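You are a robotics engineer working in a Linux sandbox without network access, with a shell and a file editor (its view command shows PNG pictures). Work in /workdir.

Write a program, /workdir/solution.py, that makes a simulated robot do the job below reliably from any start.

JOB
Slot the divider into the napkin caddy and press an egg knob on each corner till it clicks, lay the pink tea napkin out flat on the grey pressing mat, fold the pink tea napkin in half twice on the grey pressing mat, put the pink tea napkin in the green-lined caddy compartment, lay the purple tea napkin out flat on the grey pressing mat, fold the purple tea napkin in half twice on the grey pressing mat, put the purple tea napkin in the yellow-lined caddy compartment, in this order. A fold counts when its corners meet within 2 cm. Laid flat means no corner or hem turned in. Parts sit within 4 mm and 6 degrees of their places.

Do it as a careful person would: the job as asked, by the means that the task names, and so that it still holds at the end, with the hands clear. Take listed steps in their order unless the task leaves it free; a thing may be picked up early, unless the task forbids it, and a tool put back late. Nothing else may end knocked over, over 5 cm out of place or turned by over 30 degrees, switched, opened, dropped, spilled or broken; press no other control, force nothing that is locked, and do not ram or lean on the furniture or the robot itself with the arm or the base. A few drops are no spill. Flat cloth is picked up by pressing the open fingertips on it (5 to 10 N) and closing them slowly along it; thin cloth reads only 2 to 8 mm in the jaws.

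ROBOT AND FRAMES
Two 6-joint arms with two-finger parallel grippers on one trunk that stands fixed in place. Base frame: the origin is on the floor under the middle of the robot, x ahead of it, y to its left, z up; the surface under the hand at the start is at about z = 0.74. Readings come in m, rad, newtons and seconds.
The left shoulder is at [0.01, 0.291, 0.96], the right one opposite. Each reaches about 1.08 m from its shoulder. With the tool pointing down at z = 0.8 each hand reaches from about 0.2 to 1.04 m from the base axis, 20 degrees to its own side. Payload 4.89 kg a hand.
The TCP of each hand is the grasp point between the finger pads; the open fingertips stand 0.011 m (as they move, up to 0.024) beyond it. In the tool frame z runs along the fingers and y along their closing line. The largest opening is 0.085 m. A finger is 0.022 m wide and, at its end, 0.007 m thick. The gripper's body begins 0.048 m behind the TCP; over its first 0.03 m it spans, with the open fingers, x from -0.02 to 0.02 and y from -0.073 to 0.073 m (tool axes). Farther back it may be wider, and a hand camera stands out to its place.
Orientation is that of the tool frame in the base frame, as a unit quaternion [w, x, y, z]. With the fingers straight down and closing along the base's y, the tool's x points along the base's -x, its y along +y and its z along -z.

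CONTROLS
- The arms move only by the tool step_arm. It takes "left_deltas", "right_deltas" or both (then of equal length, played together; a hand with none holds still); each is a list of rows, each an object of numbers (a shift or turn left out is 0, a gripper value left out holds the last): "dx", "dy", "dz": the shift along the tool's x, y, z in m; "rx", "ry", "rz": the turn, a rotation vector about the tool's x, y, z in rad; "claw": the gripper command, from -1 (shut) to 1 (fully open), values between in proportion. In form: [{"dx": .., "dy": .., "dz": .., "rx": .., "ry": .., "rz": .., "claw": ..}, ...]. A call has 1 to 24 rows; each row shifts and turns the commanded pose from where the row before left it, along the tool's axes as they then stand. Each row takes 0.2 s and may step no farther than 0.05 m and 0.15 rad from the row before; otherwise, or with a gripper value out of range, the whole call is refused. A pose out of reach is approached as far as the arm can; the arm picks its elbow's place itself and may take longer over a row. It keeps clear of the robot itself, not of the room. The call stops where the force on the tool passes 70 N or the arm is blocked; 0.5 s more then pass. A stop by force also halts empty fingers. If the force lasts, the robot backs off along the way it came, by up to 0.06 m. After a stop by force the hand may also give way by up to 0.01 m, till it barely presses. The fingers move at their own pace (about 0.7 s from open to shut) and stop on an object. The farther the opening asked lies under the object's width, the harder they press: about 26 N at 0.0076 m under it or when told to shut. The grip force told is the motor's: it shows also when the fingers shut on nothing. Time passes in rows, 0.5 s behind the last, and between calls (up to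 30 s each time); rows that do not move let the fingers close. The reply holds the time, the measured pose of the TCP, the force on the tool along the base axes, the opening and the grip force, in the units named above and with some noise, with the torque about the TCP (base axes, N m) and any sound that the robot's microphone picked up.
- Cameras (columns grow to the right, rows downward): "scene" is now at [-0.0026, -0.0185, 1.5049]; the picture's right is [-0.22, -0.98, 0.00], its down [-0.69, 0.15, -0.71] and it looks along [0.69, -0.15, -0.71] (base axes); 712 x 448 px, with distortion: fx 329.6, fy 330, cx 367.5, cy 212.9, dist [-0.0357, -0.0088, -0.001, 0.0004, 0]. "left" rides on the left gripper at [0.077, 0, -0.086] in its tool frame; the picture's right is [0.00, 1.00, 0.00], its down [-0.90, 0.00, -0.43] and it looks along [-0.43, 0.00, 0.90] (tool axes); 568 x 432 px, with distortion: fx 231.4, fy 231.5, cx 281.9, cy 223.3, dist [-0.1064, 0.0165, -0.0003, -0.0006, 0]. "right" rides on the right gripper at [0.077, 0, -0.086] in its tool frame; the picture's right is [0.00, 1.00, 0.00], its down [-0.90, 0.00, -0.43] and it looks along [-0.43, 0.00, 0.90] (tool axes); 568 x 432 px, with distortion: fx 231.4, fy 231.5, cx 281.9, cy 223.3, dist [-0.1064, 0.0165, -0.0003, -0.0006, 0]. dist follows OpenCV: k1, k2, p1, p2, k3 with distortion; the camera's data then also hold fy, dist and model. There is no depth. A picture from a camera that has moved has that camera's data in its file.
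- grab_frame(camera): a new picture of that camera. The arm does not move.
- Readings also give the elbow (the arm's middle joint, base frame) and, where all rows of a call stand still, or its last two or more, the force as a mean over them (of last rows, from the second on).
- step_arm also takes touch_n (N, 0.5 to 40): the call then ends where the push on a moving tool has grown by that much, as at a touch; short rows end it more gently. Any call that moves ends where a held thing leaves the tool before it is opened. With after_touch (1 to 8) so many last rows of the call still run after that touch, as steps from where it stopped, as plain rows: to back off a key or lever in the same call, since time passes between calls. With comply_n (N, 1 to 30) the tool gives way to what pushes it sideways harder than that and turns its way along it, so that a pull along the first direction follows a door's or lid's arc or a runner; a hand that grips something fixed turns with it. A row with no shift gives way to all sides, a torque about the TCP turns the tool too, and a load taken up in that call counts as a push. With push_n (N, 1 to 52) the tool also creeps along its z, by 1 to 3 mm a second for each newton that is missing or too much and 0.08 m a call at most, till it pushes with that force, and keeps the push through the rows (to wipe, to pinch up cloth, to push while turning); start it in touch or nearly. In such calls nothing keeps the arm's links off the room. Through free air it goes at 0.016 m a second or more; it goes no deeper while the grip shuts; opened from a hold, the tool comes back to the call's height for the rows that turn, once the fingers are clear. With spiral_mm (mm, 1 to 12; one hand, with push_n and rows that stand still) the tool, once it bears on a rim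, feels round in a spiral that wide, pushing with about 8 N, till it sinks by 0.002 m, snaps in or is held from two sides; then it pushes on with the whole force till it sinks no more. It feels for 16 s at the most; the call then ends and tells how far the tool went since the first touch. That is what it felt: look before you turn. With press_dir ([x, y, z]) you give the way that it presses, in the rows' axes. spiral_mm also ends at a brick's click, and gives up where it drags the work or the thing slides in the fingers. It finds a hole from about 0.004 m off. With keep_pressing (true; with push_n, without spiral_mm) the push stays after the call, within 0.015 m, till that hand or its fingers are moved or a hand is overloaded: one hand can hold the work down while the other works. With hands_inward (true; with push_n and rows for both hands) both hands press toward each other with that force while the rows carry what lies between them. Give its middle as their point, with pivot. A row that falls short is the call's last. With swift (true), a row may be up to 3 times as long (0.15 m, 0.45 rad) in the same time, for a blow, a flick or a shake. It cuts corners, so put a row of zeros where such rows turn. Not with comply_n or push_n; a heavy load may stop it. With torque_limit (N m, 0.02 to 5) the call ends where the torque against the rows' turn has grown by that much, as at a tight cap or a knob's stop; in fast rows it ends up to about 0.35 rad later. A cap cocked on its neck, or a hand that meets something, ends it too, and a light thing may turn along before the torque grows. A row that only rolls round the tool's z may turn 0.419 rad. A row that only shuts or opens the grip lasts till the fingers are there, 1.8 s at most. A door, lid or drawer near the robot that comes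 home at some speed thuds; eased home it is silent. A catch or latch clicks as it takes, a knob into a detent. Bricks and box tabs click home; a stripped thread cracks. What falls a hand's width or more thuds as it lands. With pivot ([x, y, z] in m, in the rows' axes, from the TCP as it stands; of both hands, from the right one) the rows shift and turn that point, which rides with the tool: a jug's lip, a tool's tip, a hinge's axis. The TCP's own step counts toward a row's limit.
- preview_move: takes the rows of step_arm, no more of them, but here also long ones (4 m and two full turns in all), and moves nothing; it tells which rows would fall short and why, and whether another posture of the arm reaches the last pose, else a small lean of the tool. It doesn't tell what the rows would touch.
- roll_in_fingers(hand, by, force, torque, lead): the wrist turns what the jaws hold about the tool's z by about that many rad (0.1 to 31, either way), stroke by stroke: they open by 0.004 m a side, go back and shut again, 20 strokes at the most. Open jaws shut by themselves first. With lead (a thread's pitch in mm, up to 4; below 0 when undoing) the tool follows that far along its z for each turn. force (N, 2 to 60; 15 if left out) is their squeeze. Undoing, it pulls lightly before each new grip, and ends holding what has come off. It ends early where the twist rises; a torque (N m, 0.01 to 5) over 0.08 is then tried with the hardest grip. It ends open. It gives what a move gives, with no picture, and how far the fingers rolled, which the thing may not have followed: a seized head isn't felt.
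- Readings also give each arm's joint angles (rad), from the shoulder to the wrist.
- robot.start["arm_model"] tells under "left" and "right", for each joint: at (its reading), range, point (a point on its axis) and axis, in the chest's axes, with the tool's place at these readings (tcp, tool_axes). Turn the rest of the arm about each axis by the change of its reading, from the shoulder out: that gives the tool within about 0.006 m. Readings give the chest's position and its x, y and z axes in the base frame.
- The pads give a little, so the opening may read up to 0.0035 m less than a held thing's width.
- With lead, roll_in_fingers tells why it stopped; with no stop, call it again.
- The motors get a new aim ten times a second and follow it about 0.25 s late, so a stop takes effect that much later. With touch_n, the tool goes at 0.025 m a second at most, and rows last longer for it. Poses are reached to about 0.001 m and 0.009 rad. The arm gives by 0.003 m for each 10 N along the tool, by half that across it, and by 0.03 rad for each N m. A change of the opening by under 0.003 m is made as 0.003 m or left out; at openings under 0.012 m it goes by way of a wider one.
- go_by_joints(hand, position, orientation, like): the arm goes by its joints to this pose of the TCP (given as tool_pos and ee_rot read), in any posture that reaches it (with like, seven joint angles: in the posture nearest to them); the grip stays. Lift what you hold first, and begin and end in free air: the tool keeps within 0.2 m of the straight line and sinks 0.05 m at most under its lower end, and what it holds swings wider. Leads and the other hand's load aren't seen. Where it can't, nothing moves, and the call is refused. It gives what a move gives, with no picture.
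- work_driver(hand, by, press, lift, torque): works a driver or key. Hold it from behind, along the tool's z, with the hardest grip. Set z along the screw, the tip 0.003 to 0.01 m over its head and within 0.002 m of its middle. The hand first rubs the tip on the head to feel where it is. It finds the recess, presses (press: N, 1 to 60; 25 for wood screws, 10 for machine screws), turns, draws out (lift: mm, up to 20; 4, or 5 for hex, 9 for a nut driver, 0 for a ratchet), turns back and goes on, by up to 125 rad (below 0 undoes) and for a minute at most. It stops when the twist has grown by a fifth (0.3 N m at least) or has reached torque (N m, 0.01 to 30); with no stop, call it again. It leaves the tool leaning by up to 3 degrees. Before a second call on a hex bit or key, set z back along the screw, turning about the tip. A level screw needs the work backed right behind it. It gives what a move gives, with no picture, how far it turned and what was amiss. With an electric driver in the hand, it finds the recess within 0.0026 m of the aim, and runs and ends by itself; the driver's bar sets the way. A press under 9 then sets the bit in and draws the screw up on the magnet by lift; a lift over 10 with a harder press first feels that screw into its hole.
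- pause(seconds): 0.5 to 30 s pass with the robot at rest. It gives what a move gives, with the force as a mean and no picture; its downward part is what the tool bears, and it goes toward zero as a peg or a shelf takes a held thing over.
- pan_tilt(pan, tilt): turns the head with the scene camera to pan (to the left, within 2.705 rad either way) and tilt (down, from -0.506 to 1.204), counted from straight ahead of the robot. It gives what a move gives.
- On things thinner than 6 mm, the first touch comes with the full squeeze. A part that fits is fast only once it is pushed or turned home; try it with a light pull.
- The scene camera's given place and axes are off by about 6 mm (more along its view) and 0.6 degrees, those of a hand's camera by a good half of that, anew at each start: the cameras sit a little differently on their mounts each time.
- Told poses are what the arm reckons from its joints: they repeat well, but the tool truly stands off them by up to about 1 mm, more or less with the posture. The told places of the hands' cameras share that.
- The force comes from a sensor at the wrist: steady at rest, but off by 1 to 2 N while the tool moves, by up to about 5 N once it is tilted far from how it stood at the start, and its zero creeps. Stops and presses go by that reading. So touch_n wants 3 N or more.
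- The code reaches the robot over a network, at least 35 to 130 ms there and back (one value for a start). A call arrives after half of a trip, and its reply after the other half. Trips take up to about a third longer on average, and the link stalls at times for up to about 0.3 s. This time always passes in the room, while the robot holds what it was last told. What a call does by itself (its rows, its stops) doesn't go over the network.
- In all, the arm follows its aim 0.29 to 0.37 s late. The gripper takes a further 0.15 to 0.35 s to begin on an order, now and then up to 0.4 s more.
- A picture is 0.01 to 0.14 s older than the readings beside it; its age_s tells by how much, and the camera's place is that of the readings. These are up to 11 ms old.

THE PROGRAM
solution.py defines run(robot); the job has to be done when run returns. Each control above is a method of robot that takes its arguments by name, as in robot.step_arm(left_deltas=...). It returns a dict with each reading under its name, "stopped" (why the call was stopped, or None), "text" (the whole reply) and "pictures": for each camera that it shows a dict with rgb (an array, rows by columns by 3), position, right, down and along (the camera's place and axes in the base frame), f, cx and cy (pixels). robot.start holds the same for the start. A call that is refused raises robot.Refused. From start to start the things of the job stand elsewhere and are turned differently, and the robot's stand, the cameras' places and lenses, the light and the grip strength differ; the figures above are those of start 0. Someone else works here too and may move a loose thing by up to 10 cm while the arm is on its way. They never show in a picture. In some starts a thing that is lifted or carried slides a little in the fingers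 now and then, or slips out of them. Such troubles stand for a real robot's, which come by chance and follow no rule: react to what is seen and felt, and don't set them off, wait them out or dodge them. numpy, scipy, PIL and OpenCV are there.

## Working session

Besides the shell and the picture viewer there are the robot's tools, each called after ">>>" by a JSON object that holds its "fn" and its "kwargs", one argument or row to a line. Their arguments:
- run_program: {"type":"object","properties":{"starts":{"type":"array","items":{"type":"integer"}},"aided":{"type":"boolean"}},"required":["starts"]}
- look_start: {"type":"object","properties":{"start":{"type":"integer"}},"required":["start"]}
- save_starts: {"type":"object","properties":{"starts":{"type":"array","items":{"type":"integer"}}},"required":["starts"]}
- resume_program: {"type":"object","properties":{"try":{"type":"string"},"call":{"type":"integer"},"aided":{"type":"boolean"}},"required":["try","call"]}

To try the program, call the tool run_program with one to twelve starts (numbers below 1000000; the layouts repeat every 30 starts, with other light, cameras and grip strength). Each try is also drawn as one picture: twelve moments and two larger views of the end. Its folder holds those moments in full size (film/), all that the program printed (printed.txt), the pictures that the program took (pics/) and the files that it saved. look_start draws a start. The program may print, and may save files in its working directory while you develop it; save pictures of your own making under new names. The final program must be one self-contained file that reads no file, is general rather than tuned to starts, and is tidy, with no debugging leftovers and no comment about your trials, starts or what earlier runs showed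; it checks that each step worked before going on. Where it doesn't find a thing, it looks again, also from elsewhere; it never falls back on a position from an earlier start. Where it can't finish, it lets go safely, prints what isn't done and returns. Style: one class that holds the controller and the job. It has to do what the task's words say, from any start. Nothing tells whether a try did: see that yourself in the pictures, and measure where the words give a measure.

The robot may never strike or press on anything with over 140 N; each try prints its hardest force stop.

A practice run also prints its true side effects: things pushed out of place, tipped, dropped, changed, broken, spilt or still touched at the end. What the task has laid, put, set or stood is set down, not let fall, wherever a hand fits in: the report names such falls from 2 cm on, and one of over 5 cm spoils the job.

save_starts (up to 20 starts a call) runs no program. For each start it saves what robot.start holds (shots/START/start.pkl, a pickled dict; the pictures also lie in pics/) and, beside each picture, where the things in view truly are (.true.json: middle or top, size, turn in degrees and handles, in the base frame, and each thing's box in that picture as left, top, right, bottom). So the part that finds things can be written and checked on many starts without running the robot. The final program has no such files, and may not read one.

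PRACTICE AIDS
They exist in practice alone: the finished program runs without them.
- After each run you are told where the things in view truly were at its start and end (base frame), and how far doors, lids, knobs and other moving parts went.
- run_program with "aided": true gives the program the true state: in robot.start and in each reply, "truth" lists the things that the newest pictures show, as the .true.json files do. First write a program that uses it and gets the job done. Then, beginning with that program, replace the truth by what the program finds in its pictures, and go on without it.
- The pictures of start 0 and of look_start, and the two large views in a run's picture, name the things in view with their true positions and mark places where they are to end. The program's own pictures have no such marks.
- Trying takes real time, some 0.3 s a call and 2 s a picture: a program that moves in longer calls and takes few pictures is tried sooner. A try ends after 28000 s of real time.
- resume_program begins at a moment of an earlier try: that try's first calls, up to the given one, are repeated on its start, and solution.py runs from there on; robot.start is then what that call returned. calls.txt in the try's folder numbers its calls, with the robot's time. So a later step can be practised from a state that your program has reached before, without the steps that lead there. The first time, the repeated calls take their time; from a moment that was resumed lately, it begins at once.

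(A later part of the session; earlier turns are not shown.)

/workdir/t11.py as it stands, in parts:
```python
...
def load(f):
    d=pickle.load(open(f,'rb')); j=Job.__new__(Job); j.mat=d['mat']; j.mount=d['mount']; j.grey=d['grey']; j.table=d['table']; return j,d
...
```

```bash
cd /workdir && cat dev.py dbg.py build.sh lib10.py e24.py; nproc; free -g; pip list 2>/dev/null | head -50
```

```text
import time
np.set_printoptions(precision=4, suppress=True, linewidth=170)
_log=open('log.txt','w')
def log(*a): print(*a,file=_log,flush=True)
class Spy:
    def __init__(s, robot):
        s.r=robot; s.start=robot.start; s.Refused=robot.Refused; s.truth=robot.start.get('truth'); s.t0=time.time(); s.quiet=False
        if 'left_tool_pos' not in s.start: s.start=robot.pause(seconds=0.5)
    def __getattr__(s, n):
        f=getattr(s.r,n)
        def g(**k):
            L=f(**k)
            if n=='grab_frame': s.truth=L.get('truth')
            if n=='step_arm' and not s.quiet:
                used=[h for h in HANDS if h+'_deltas' in k]
                extra=[l.replace('the force on the tool changed by as much as was asked','TOUCH').split('; the commanded')[0][:120] for l in L['text'].split('\n') if not l.startswith(('left_','right_','chest','head','clock','left joints allow','right joints allow'))]
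                log('  . t=%.1f/%.0f n%d'%(L['clock'],time.time()-s.t0,len(k[used[0]+'_deltas'])),*['%s %.4f %.4f %.4f f%+.1f%+.1f%+.1f o%.1f g%.0f'%(h[0],*L[h+'_tool_pos'],*L[h+'_ft_force'],1000*L[h+'_opening'],L[h+'_gripper_force']) for h in used],{a:b for a,b in k.items() if 'deltas' not in a} or '',extra or '')
            return L
        return g
    def things(s,n): return [t for t in (s.truth or []) if t['name']==n]
    def nap(s,ref=None):
        L=s.things('tea napkin')
        if ref is not None and L: L=[min(L,key=lambda t:np.linalg.norm(np.array(t['centre'][:2])-ref[:2]))]
        for n in L: log('   TRUE nap',n['centre'],n['own_corners'],n['lies_open'],n['top_z'])
        return L[0] if L else None
import pickle
_n=[0]
def draw(j,colour,outline,grips=None,*info):
    r=j.robot; pic=r.last; c=j.last_c=j.box(outline)[0]; v=j.overhead(pic,c,0.24,MAT_Z,0.0012)
    im=np.ascontiguousarray(np.clip(v['rgb'],0,255).astype(np.uint8)); px=lambda p:tuple(np.round((np.array(p[:2])-v['xy'][0,0])/v['cell']).astype(int).tolist())
    P=outline[j.vertices(outline)]
    for p in P: cv2.circle(im,px(p),2,(255,255,0),-1)
    L=r.things('tea napkin'); n=min(L,key=lambda t:np.linalg.norm(np.array(t['centre'][:2])-c)) if L else None
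    if n:
        for p in n['own_corners']: cv2.circle(im,px(p),5,(0,255,0),1)
    for h,g in (grips or {}).items(): cv2.line(im,px(g[0]),px(g[0]-0.02*g[1]),(0,0,255) if h=='left' else (0,0,0),2)
    im=np.ascontiguousarray(im.transpose(1,0,2)[::-1,::-1]); _n[0]+=1
    cv2.putText(im,'%.2f/%s'%(j.spread(outline),n and n['lies_open']),(290,14),0,0.5,(255,255,255),1)
    cv2.imwrite('d%02d.png'%_n[0],im[...,::-1]); pickle.dump(dict(colour=colour,outline=outline,nap=n,mat=j.mat,pic={k:v for k,v in pic.items() if k!='tool'},mount=j.mount,grey=j.grey,table=j.table),open('d%02d.pkl'%_n[0],'wb'))
    log('DRAW',_n[0],colour,'spread %.2f'%j.spread(outline),n and (n['lies_open'],n['top_z'],n['own_corners']),{h:np.round([*g[0],*g[2:]],2).tolist() for h,g in (grips or {}).items()},info)
_shoot=Job.shoot
def _s(j,c):
    p=_shoot(j,c); j.robot.last=p; return p
Job.shoot=_s
def truth(j,tag=''):
    L=j.robot.things('tea napkin')
    if not L: return
    ref=j.fingertips(j.pose['right'])[:2] if tag=='hang' else j.last_c if tag=='final' else j.mat[:2]
    n=min(L,key=lambda t:np.linalg.norm(np.array(t['centre'][:2])-ref)); C=np.array(n['own_corners'])
    D=lambda a,b:round(1000*np.linalg.norm(C[a]-C[b]))
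    log('TRUE',tag,n['own_corners'],n['lies_open'],n['top_z'],'sides',D(0,1),D(1,2),D(2,3),D(3,0),'diag',D(0,2),D(1,3)); return C
import zlib
RNG=[None]
def seed(robot): RNG[0]=np.random.default_rng(zlib.crc32(repr(robot.start['left_tool_pos']).encode()+repr(robot.start['right_tool_pos']).encode())+SALT)
SALT=0
def choose(*a): return a[RNG[0].integers(len(a))]
def pick_bite(j,outline,missed):
    if j.spread(outline)>0.8 and not missed: return choose(Bite(.026,.006,.03,10.,.03),Bite(.026,.006,.05,6.,.03))
    return choose(Bite(.026,.006,.03,10.,.04),Bite(.036,.006,.03,10.,.04),Bite(.036,.006,.05,10.,.04))
def close(j,place,tag):
    h='left' if place[1]>j.mat[1]+.05 else 'right'; j.park([o for o in HANDS if o!=h])
    p=j.look(h,place,0.19,j.outward(h,place)); _n[0]+=1
    L=j.robot.things('tea napkin'); n=min(L,key=lambda t:np.linalg.norm(np.array(t['centre'][:2])-place[:2])) if L else None
    pickle.dump(dict(tag=tag,place=place,nap=n,mat=j.mat,pic={k:v for k,v in p.items() if k!='tool'},mount=j.mount,grey=j.grey,table=j.table),open('c%02d.pkl'%_n[0],'wb'))
def folds(j,colour,o,sign):
    for second in (False,True):
        if not j.fold(colour,o,second):
            o=j.see_napkin(colour,j.mat[:2]); log('FOLDMISS',second)
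            if not j.fold(colour,o,second): log('FOLDMISS',second)
        o=j.see_napkin(colour,j.mat[:2]); truth(j,'fold%d'%(1+second)); log('box',2*j.box(o)[1]); j.robot.last_o=j.robot.last; tr=j.robot.truth
        for c in j.side(o,np.pi)[1][second:]: close(j,c,'fold%d'%(1+second))
        j.robot.last=j.robot.last_o; j.robot.truth=tr
    keep=j.robot.last_o; j.locate_caddy(); j.robot.last=keep; j.robot.truth=tr; j.stow(colour,o,sign); o=j.see_napkin(colour,j.placed(j.caddy,[sign*COMPARTMENT,0])); draw(j,colour,o); truth(j,'final')
def whole(j,colour,sign):
    o=j.flatten(colour); truth(j,'flat'); folds(j,colour,o,sign)
#!/bin/bash
# build.sh            -> final program ; build.sh exp.py -> dev program
cd /workdir
if [ -z "$1" ]; then cat src/*.py > solution.py; else cat $(ls src/*.py | grep -v 99_run) dev.py dbg.py cal.py "$@" > solution.py; fi
python3 -m py_compile solution.py
PL=Bite(.026,.006,.0008,14.,.03)
VAR=[dict(bite=PL,tilt=.5,rise=.012),dict(bite=PL,tilt=0,rise=.012),dict(bite=PL,tilt=-.4,rise=.010),dict(bite=PL,tilt=0,rise=.004,slip=1),
     dict(bite=Bite(.022,-.005,0.,14.,.03),tilt=0,rise=.014,un=1),dict(bite=Bite(.022,-.010,0.,14.,.03),tilt=0,rise=.014,un=1)]
def let_down(j,hold,bite,place,turn,way,V):
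    if V.get('un'):
        j.carry(hold,[(*(place-.007*way),.0025,turn)],.006,0)
        def grips(p): return {h:(j.placed(np.array([*p,turn]),o)+(bite.width-bite.gap)*way,way,a[0]+turn,j.pose[h][4]) for h,(o,a) in hold.items()}
        j.slide_jaws(grips(place-.007*way),bite,[0.],8.,1)
        j.slide_jaws(grips(place),bite,[0.,.0125,.017,.0215,bite.width+.004],8.,3)
        j.rise(hold,.04)
    elif V.get('slip'):
        j.set_jaws(hold,.007)
        j.reach_poses({h:j.pose[h]+[*(.025*way),0,0,0,0] for h in hold},step=.006)
        j.reach_poses({h:j.shifted(h,.04) for h in hold},step=.02)
    elif V['tilt']>0: j.release(list(hold))
    else:
        j.reach_poses({h:j.pose[h]+[*(.01*way),0,0,0,0] for h in hold},.02,rest=3)
        j.reach_poses({h:j.shifted(h,.04) for h in hold},step=.02)
def lay(j,grips,bite,turn,whole,V):
    way=j.placed(np.array([0,0,turn]),next(iter(grips.values()))[1])
    if V is None or not whole or way[0]<.9: return j.lay(grips,bite,turn,whole),False
    if not j.plough(grips,bite): j.release(list(grips)); return False,False
    middle,hold=j.hold(grips,bite); track=j.lay_track(middle,turn,whole); x,y=track[-1][:2]; x+=.02-(bite.width-bite.gap)
    j.carry(hold,track[:4],rest=1)
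    ok=j.carry(hold,[track[4],(x-.02,y,.03,turn,-V['tilt'],0),(x,y,V['rise'],turn,-V['tilt'],0)],.04,1)
    let_down(j,hold,bite,np.array([x,y]),turn,way,V); log('LAID',x+bite.width-bite.gap,y); return True,ok
def flat(j,colour,near=None,laid=False):
    global LAY_INSET
    missed,spreads,clean=[],[],False
    for _ in range(14):
        o=j.see_napkin(colour,near); near=o.mean(axis=0); j.lies_flat(o)
        if clean:
            truth(j,'lay v%d i%.3f'%(k,LAY_INSET)); c=j.quadrangle(o)
            if j.spread(o)>.93 and np.linalg.norm(o[:,None]-c,axis=2).min(axis=0).max()<.014: return o
        j.park(); stalled=len(spreads)>2 and max(*spreads[-2:],j.spread(o))<min(spreads[-3]+.05,.8)
        k=int(RNG[0].integers(len(VAR))); V=VAR[k] if j.spread(o)>.78 and len(missed)<2 else None; LAY_INSET=choose(.02,.04) if V else .04
        for plan in chain(j.hem_plans(o,V['bite'] if V else RUN_BITE) if laid and not stalled else (),j.tip_plans(o,laid)):
            place=np.mean([g[0] for g in plan[0].values()],axis=0)
            if sum(np.linalg.norm(place-other)<.025 for other in missed)<2+(j.spread(o)>.78): break
        else: break
        draw(j,colour,o,plan[0],*plan[2:])
        ok,clean=lay(j,*plan,V)
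        if ok: near,laid,missed=j.mat[:2],True,[]; spreads=[] if stalled else spreads+[j.spread(o)]
        else: missed.append(place)
    raise j.Stuck('not flat')
def fold1(j,colour,outline,k,side=.018):
    V=VAR[k]; bite=V['bite']; normal,corners=j.side(outline,np.pi); along=j.unit(corners[1]-corners[0]); turn=j.wrap(np.pi/2-j.bearing(-along))
    inset=bite.width-bite.gap; length=NAPKIN-inset; radius=NAPKIN/2-inset-.003; x,y=j.mat[:2]+[-.125,0]
    track=lambda m:j.hang_track(m,length,y,turn)+[(x+length-.035,y,DRAG_RISE,turn),(x+NAPKIN/2+.005,y,radius,turn)]
    j.park(); grips=j.pair_grips(outline,corners[0]+side*along,corners[1]-side*along,normal,bite,track); draw(j,colour,outline,grips,'fold',k)
    if grips is None: return False
    middle,hold=j.hold(grips,bite); held=j.placed(np.array([0,0,turn]),corners-middle); lower=None
    if j.plough(grips,bite) and j.carry(hold,track(middle)[:4],rest=1) and j.carry(hold,track(middle)[4:],.03,2):
        lower=j.trailing_corners(colour,(x,y)); log('lower',lower.tolist(),'expected',x,y,'held',held.tolist()); truth(j,'mid v%d'%k)
    if lower is None: j.release(HANDS); return False
    swing=j.wrap(j.bearing(lower[0]-lower[1])-np.pi/2); goal=(lower-j.placed(np.array([0,0,swing]),held)).mean(axis=0); back=j.heading(swing)
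    arc=[(*(goal+radius*(1-np.sin(a))*back),max(radius*np.cos(a),V['rise']),turn+swing,*(V['tilt']*a/(np.pi/2)*back)) for a in np.linspace(0,np.pi/2,5)]
    j.carry(hold,arc,.025,2); j.shoot('right'); truth(j,'down')
    let_down(j,hold,bite,goal,turn+swing,-back,V); return True
TWO=[Bite(.036,.005,.0022,10.,.03),Bite(.036,.005,.0018,20.,.03),Bite(.036,.005,.0012,32.,.03),Bite(.046,.005,.0018,20.,.03),Bite(.028,.004,.0018,20.,.03)]
def two(j,colour,o,end):
    k=int(RNG[0].integers(len(TWO))); bite=TWO[k]; normal,c=j.side(o,end*np.pi/2); c=c[np.argsort(c[:,0])]; along=j.unit(c[1]-c[0])
    p=j.brim(o,c[0]+.02*along,normal); lean=choose(0.,.2); g={'right':(p,normal,j.bearing(along),lean)}; j.park(['left'])
    j.plough(g,bite); j.reach_poses({'right':j.pose['right']+[*(-.02*normal),.06,0,0,0]},step=.02,rest=1); j.shoot('right')
    log('TWO',k,end,lean,p.tolist(),normal.tolist(),j.opening('right'),j.reading['right_gripper_force']); truth(j,'two'); snap(j,'two',p)
    j.reach_poses({'right':j.pose['right']+[*(.02*normal),-.06,0,0,0]},step=.02); j.release(['right'],.02)
def snap(j,tag,place):
    _n[0]+=1; L=j.robot.things('tea napkin'); n=min(L,key=lambda t:np.linalg.norm(np.array(t['centre'][:2])-place[:2])) if L else None
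    pickle.dump(dict(tag=tag,place=place,nap=n,mat=j.mat,pic={k:v for k,v in j.robot.last.items() if k!='tool'},mount=j.mount,grey=j.grey,table=j.table),open('c%02d.pkl'%_n[0],'wb'))
def unfold(j,colour,o):
    normal,c=j.side(o,np.pi); along=j.unit(c[1]-c[0]); turn=j.wrap(np.pi/2-j.bearing(-along)); bite=Bite(.026,-.022,0.,12.,.03); j.park()
    g=j.pair_grips(o,c[0]+.055*along,c[1]-.055*along,normal,bite,partial(j.lay_track,turn=turn,whole=True)); draw(j,colour,o,g,'unfold')
    if g: j.lay(g,bite,turn,True)
def assemble(j):
    j.survey(); j.slot_divider(); j.fit_eggs(); log('ASSEMBLED',j.reading['clock'],time.time()-j.robot.t0)
    log('CAL',repr(dict(mat=j.mat.tolist(),table=j.table.tolist(),caddy=j.caddy.tolist(),mount={k:v.tolist() for k,v in j.mount.items()},grey={k:v.tolist() for k,v in j.grey.items()})))
def run(robot):
    r=Spy(robot); j=Job(r); seed(robot); colour='pink'
    try:
        assemble(j); o=flat(j,colour)
        while time.time()-r.t0<2400:
            k=int(RNG[0].integers(len(VAR))); ok=fold1(j,colour,o,k); o=j.see_napkin(colour,j.mat[:2])
            if ok:
                truth(j,'fold1'); draw(j,colour,o)
                two(j,colour,o,1); two(j,colour,o,-1); o=j.see_napkin(colour,j.mat[:2]); unfold(j,colour,o)
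            elif j.spread(o)>.93: log('FOLDMISS',k); continue
            o=flat(j,colour,j.mat[:2],True)
    except j.Stuck as e: log('STUCK',e)
    j.park(); log('END',j.reading['clock'],time.time()-r.t0)
2
               total        used        free      shared  buff/cache   available
Mem:               3           0           3           0           0           3
Swap:              0           0           0
```

```bash
cd /workdir && ls runs | tail -30 && cat mont.py && for s in 31 32 33 34 38 39 40 41 42; do echo $s $(ls runs/046_start$s/d*.png | wc -l); done
```

```text
043_start17
043_start2
043_start5
044_start2
044_start20
044_start7
045_start0
045_start1
045_start13
045_start17
045_start2
045_start20
045_start24
045_start27
045_start28
045_start5
045_start7
045_start8
046_start31
046_start32
046_start33
046_start34
046_start35
046_start36
046_start37
046_start38
046_start39
046_start40
046_start41
046_start42
import sys, cv2, numpy as np
# usage: mont.py out cols scale files...
out, cols, sc = sys.argv[1], int(sys.argv[2]), float(sys.argv[3])
ims=[]
for f in sys.argv[4:]:
    crop=None
    if ':' in f:
        f,c=f.split(':'); crop=[int(x) for x in c.split(',')]
    im=cv2.imread(f)
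    if crop: im=im[crop[1]:crop[3],crop[0]:crop[2]]
    im=cv2.resize(im,None,fx=sc,fy=sc,interpolation=cv2.INTER_CUBIC if sc>1 else cv2.INTER_AREA)
    cv2.putText(im,f.split('/')[-1][:-4],(4,14),0,0.5,(0,255,255),1)
    ims.append(im)
H=max(i.shape[0] for i in ims); W=max(i.shape[1] for i in ims)
rows=(len(ims)+cols-1)//cols
M=np.zeros((H*rows,W*cols,3),np.uint8)
for k,i in enumerate(ims):
    M[k//cols*H:k//cols*H+i.shape[0],k%cols*W:k%cols*W+i.shape[1]]=i
cv2.imwrite(out,M)
31 30
32 28
33 20
34 14
38 43
39 14
40 32
41 27
42 27
```

```bash
cd /workdir && python3 mont.py tmp/m1.png 7 0.55 $(ls runs/046_start34/d*.png) $(ls runs/046_start39/d*.png) && python3 mont.py tmp/m2.png 8 0.5 $(ls runs/046_start38/d*.png | head -40)
```

```text
(no output)
```

View /workdir/tmp/m1.png

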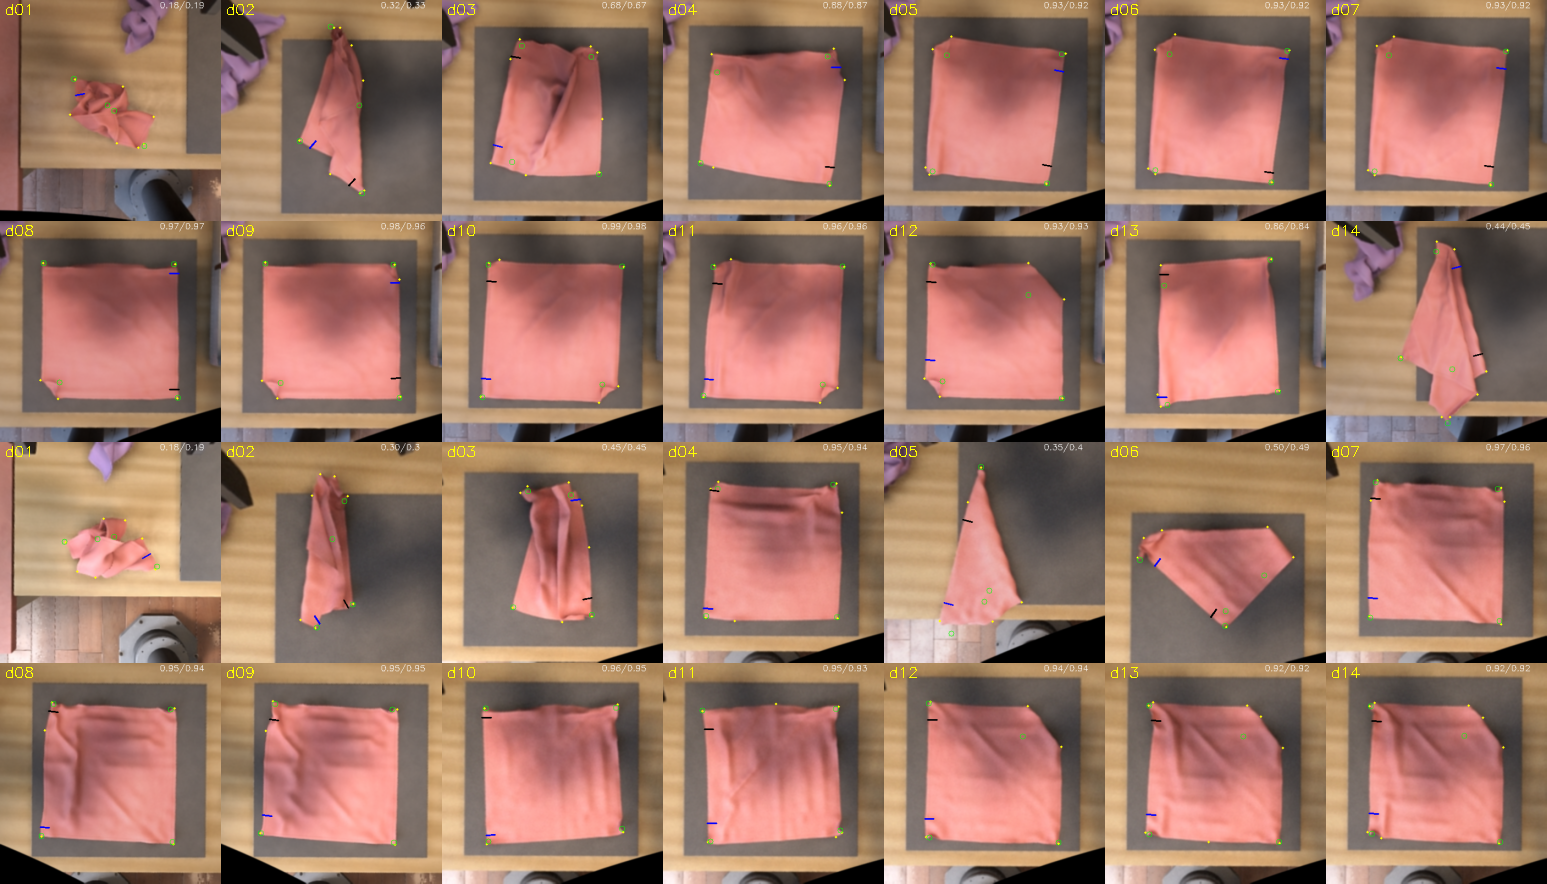

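View /workdir/tmp/m2.png

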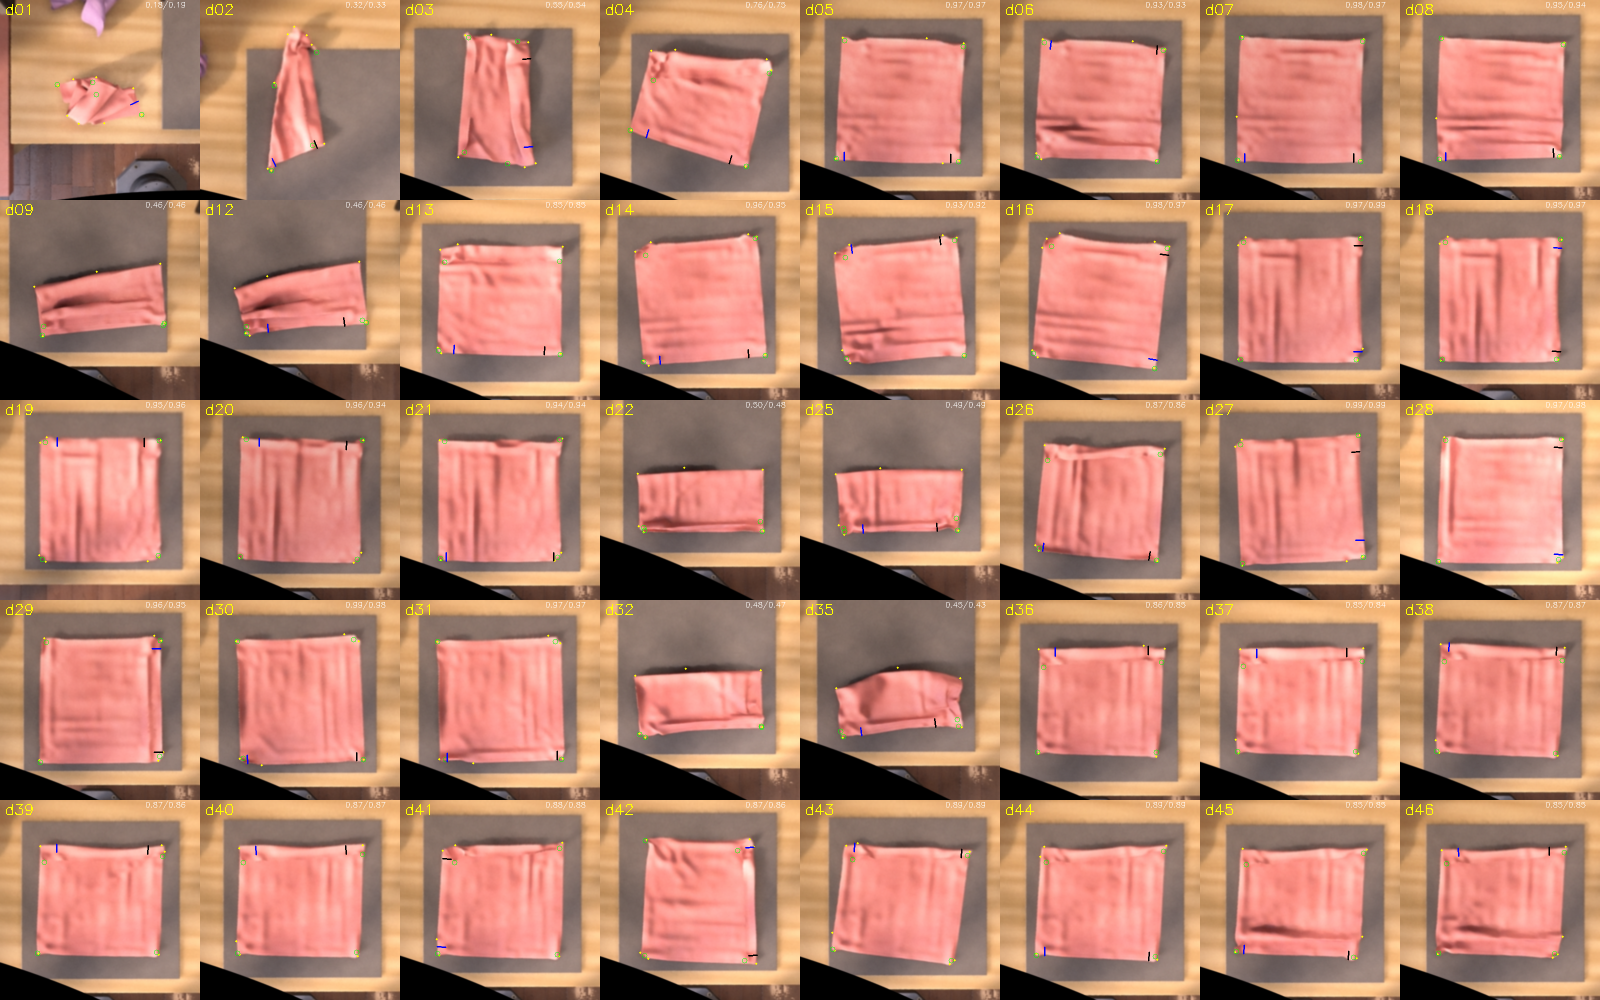

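```bash
cd /workdir && cat t11.py; ls runs/045_start*/c*.pkl | wc -l; python3 - <<'E'
import pickle,glob
for f in sorted(glob.glob('runs/045_start*/c*.pkl'))[:40]:
    d=pickle.load(open(f,'rb')); print(f,d['tag'],d['place'])
E
```

```text
import sys,pickle,numpy as np,cv2,glob
src=''.join(open(f).read() for f in sorted(glob.glob('src/*.py')))
log=truth=draw=lambda *a:0; exec(src)
def load(f):
    d=pickle.load(open(f,'rb')); j=Job.__new__(Job); j.mat=d['mat']; j.mount=d['mount']; j.grey=d['grey']; j.table=d['table']; return j,d
if __name__=='__main__':
    T=[]
    for f in sys.argv[2:]:
        j,d=load(f); v=j.overhead(d['pic'],d['place'][:2],0.06,MAT_Z+0.002,0.0004)
        im=np.ascontiguousarray(np.clip(v['rgb'],0,255).astype(np.uint8)); px=lambda p:tuple(np.round((np.array(p[:2])-v['xy'][0,0])/v['cell']).astype(int).tolist())
        if d['nap']:
            for p in d['nap']['own_corners']: cv2.circle(im,px(j.on_plane(d['pic'],j.project(d['pic'],np.array(p)),MAT_Z+.002)),3,(0,255,0),1)
        im=np.ascontiguousarray(im.transpose(1,0,2)[::-1,::-1]); cv2.putText(im,f[9:-4]+' '+d['tag'],(4,14),0,0.45,(255,255,0),1); T.append(im)
    c=int(sys.argv[1]); T+=[T[0]*0]*(-len(T)%c)
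    cv2.imwrite('tmp/m.png',np.vstack([np.hstack(T[i:i+c]) for i in range(0,len(T),c)])[...,::-1])
18
runs/045_start13/c10.pkl fold1 [ 0.57758003 -0.00939807]
runs/045_start13/c11.pkl fold1 [ 0.5823617  -0.30744648]
runs/045_start13/c14.pkl fold2 [ 0.58183837 -0.30583358]
runs/045_start13/c25.pkl fold1 [ 0.55261624 -0.01973305]
runs/045_start13/c26.pkl fold1 [ 0.5630858  -0.32085866]
runs/045_start13/c28.pkl fold2 [ 0.6222062  -0.25869438]
runs/045_start2/c11.pkl fold1 [0.404695   0.12876244]
runs/045_start2/c12.pkl fold1 [ 0.42360935 -0.17236361]
runs/045_start2/c15.pkl fold2 [ 0.4236405 -0.172569 ]
runs/045_start2/c23.pkl fold1 [0.4185191  0.13757552]
runs/045_start2/c24.pkl fold1 [ 0.42016152 -0.1634245 ]
runs/045_start2/c26.pkl fold2 [ 0.4668104  -0.10651861]
runs/045_start7/c06.pkl fold1 [0.48975915 0.11307304]
runs/045_start7/c07.pkl fold1 [ 0.45753473 -0.18333282]
runs/045_start7/c09.pkl fold2 [ 0.5163823  -0.13372076]
runs/045_start7/c18.pkl fold1 [0.4911923  0.10127223]
runs/045_start7/c19.pkl fold1 [ 0.47977516 -0.1944481 ]
runs/045_start7/c22.pkl fold2 [ 0.4562718 -0.0261153]
```

```bash
cd /workdir && python3 t11.py 6 runs/045_start*/c*.pkl
```

```text
(no output)
```

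View /workdir/tmp/m.png

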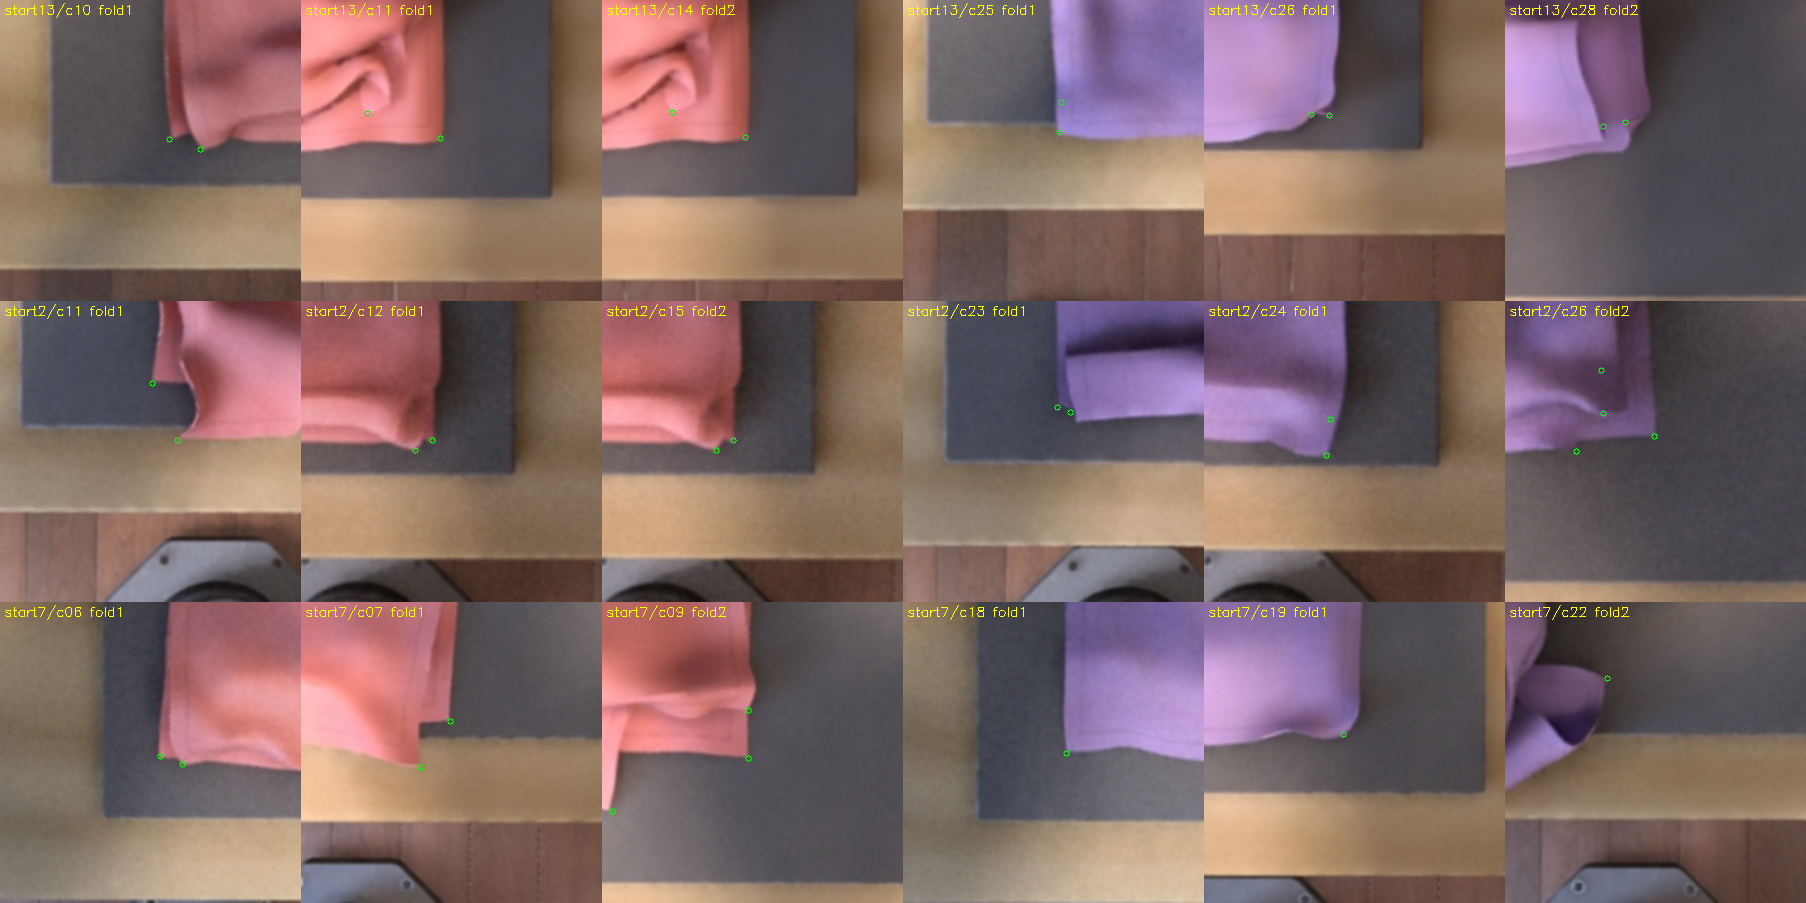

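```bash
cd /workdir && for s in 35 36; do echo == $s; grep -n -m60 "" runs/046_start$s/log.txt | cut -c1-210 | sed -n 12,48p; done; ls runs/046_start35 runs/046_start35/pics | head -60
```

```text
== 35
12:  . t=46.9/44 n16 r 0.5963 -0.0120 0.8881 f-0.4-0.4+0.0 o85.3 g0  
13:  . t=48.7/46 n4 r 0.6117 -0.0414 0.8884 f-1.1+0.0-0.2 o85.3 g0  
14:divider [ 0.5484 -0.058   2.027 ] 0.797 caddy [ 0.6275 -0.411   2.9313]
15:  . t=53.5/51 n15 r 0.5476 -0.0583 0.8363 f+0.2-0.7+0.6 o31.7 g0  
16:  . t=54.6/52 n2 r 0.5476 -0.0580 0.7967 f-0.7-0.4+0.1 o31.7 g0  
17:  . t=55.8/53 n2 r 0.5487 -0.0581 0.7967 f+0.0-0.7+0.0 o31.7 g0  
18:  . t=57.3/54 n1 r 0.5487 -0.0581 0.7966 f+0.4-0.6+0.0 o10.1 g28  
19:  . t=60.2/57 n11 r 0.6279 -0.4111 0.8315 f-0.5-0.2-1.0 o10.1 g28  
20:  . t=61.4/58 n2 r 0.6279 -0.4109 0.8315 f-0.4-0.1-1.0 o10.1 g28  
21:  . t=63.7/60 n1 r 0.6276 -0.4111 0.8015 f-0.5+0.1+0.7 o10.1 g28 {'touch_n': 5.0} ['stopped in row 1 (right hand): TOUCH']
22:  . t=65.4/62 n5 r 0.6277 -0.4110 0.8015 f-1.5-0.3+7.6 o10.1 g28 {'push_n': 8.0, 'press_dir': [0.005035091546209372, -0.006219818968846872, 0.9999679803399286]} 
23:  . t=66.7/63 n3 r 0.6279 -0.4110 0.8014 f-3.2-0.3+14.2 o10.1 g27 {'push_n': 15.0, 'press_dir': [0.005035091546209646, -0.006219818968846871, 0.9999679803399287]} 
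24:  . t=68.5/64 n1 r 0.6278 -0.4110 0.8015 f+0.0+0.3+0.0 o32.0 g0  
25:  . t=69.8/65 n3 r 0.6275 -0.4109 0.8448 f+0.1+0.3+0.0 o32.0 g0  
26:  . t=71.8/66 n6 r 0.6411 -0.3482 0.9490 f+0.6-0.7+0.5 o85.3 g0  
27:  . t=74.9/70 n11 r 0.6632 -0.0317 0.9684 f-0.5-0.5-0.1 o85.0 g0  
28:  . t=77.3/72 n7 r 0.7050 -0.1214 0.8186 f+0.2-0.4+0.0 o85.0 g0  
29:  . t=79.3/74 n5 r 0.6444 -0.1381 0.8143 f-0.6-0.3+0.4 o46.1 g0  
30:  . t=80.6/75 n2 r 0.6442 -0.1381 0.7747 f-0.2-0.1+0.4 o46.1 g0  
31:  . t=82.8/76 n1 r 0.6441 -0.1381 0.7747 f-0.2+0.0+0.6 o24.8 g27  
32:  . t=86.0/80 n12 r 0.4753 -0.4822 0.8300 f-0.9+0.0-0.2 o24.8 g28  
33:egg [ 0.6438 -0.1382] [0.0125 0.0125] grip [0.0004 0.     0.0147] carried -2.0 peg [ 0.4181 -0.4534] [ 0.     -0.0004] 0.0 0.0
34:  . t=87.8/83 n5 r 0.4186 -0.4536 0.8157 f-0.1-0.4-0.5 o24.8 g28  
35:  . t=88.9/84 n2 r 0.4185 -0.4536 0.8156 f+0.0-0.4-0.3 o24.8 g28  
36:  . t=90.5/86 n1 r 0.4186 -0.4536 0.8014 f+0.0-0.7+0.8 o24.1 g28 {'touch_n': 4.0} ['stopped in row 1 (right hand): TOUCH']
37:  . t=91.8/87 n3 r 0.4191 -0.4538 0.8007 f-0.7-0.4+7.1 o24.1 g28 {'push_n': 7.0, 'press_dir': [-0.0009995152351109718, 0.004357886425083836, 0.9999900048476492]} 
38:  . t=93.2/88 n3 r 0.4191 -0.4538 0.7957 f-1.9-1.8+19.2 o23.8 g28 {'push_n': 28.0, 'press_dir': [-0.0009995152351108638, 0.004357886425083836, 0.999990004847649]} 
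39:  . t=94.9/90 n1 r 0.4190 -0.4537 0.7959 f-0.4+0.2+0.4 o46.4 g0  
40:  . t=96.1/91 n2 r 0.4190 -0.4537 0.8289 f+0.5-0.9-0.5 o46.4 g0  
41:  . t=97.6/92 n1 r 0.4189 -0.4536 0.8294 f+0.0-0.9-0.6 o0.0 g21  
42:  . t=98.8/93 n2 r 0.4181 -0.4535 0.8430 f-0.3+0.1-0.4 o0.0 g21  
43:  . t=100.4/95 n1 r 0.4175 -0.4532 0.8280 f-0.5-0.1+1.5 o0.0 g17 {'touch_n': 4.0} ['stopped in row 1 (right hand): TOUCH']
44:  . t=102.5/97 n7 r 0.4182 -0.4535 0.8261 f-5.3+1.4+30.9 o0.0 g18 {'push_n': 32.0, 'press_dir': [0.0009310484684652288, 0.0038880264369814056, 0.9999920081676529]} ['heard: snap']
45:  . t=103.9/99 n3 r 0.4176 -0.4535 0.8654 f+0.1-0.7+0.3 o0.0 g20  
46:  . t=105.4/99 n1 r 0.4176 -0.4535 0.8655 f+0.0-0.6-0.4 o45.7 g0  
47:  . t=109.5/102 n14 r 0.6642 -0.0336 0.9683 f+0.3-0.6-1.0 o85.3 g0  
48:  . t=111.7/104 n6 r 0.7185 -0.0178 0.8182 f-0.7+0.3-0.2 o85.3 g0  
== 36
12:  . t=46.7/42 n16 r 0.7220 -0.0715 0.8896 f+0.2-0.2+0.0 o85.2 g0  
13:divider [ 0.655  -0.06    1.4215] 0.797 caddy [ 0.7376 -0.45    3.0362]
14:  . t=51.3/46 n15 r 0.6554 -0.0603 0.8379 f+0.3-0.2+0.1 o32.4 g0  
15:  . t=52.4/47 n2 r 0.6554 -0.0601 0.7975 f-0.1-0.8+0.3 o32.4 g0  
16:  . t=54.2/49 n1 r 0.6555 -0.0601 0.7974 f-0.1-0.5+0.2 o9.9 g35  
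17:  . t=55.9/51 n12 r 0.6974 -0.2572 0.8425 f+0.4-0.3+0.1 o0.0 g28  ['stopped in row 6 (right hand): the held thing left the tool']
18:  . t=57.4/52 n1 r 0.6975 -0.2576 0.8424 f+0.3+0.0-0.1 o32.1 g0  
19:  . t=58.7/53 n3 r 0.6971 -0.2577 0.8926 f+0.2-0.2-0.5 o32.1 g0  
20:  . t=61.7/55 n7 r 0.7449 -0.3870 0.9486 f+0.2+0.3+0.0 o84.9 g0  
21:  . t=65.5/59 n14 r 0.4594 -0.5605 1.0800 f+0.6+0.0-0.2 o84.9 g0  
22:  . t=69.2/62 n14 r 0.7523 -0.1701 0.8891 f+0.5+0.0+0.3 o84.9 g0  
23:  . t=71.0/64 n4 r 0.7720 -0.1729 0.8887 f+0.4-0.2-0.1 o84.9 g0  
24:STUCK the divider lies on its side
25:  . t=75.0/68 n15 r 0.4593 -0.5607 1.0795 f+0.8-0.2+0.1 o84.9 g0  
26:END 75.0 67.60851311683655
runs/046_start35:
c10.pkl
c11.pkl
c20.pkl
c21.pkl
c27.pkl
c28.pkl
calls.txt
d01.pkl
d01.png
d02.pkl
d02.png
d03.pkl
d03.png
d04.pkl
d04.png
d05.pkl
d05.png
d06.pkl
d06.png
d07.pkl
d07.png
d08.pkl
d08.png
d09.pkl
d09.png
d12.pkl
d12.png
d13.pkl
d13.png
d14.pkl
d14.png
d15.pkl
d15.png
d16.pkl
d16.png
d17.pkl
d17.png
d18.pkl
d18.png
d19.pkl
d19.png
d22.pkl
d22.png
d23.pkl
d23.png
d24.pkl
d24.png
d25.pkl
d25.png
d26.pkl
d26.png
d29.pkl
d29.png
d30.pkl
d30.png
film
film.png
log.txt
pics
```

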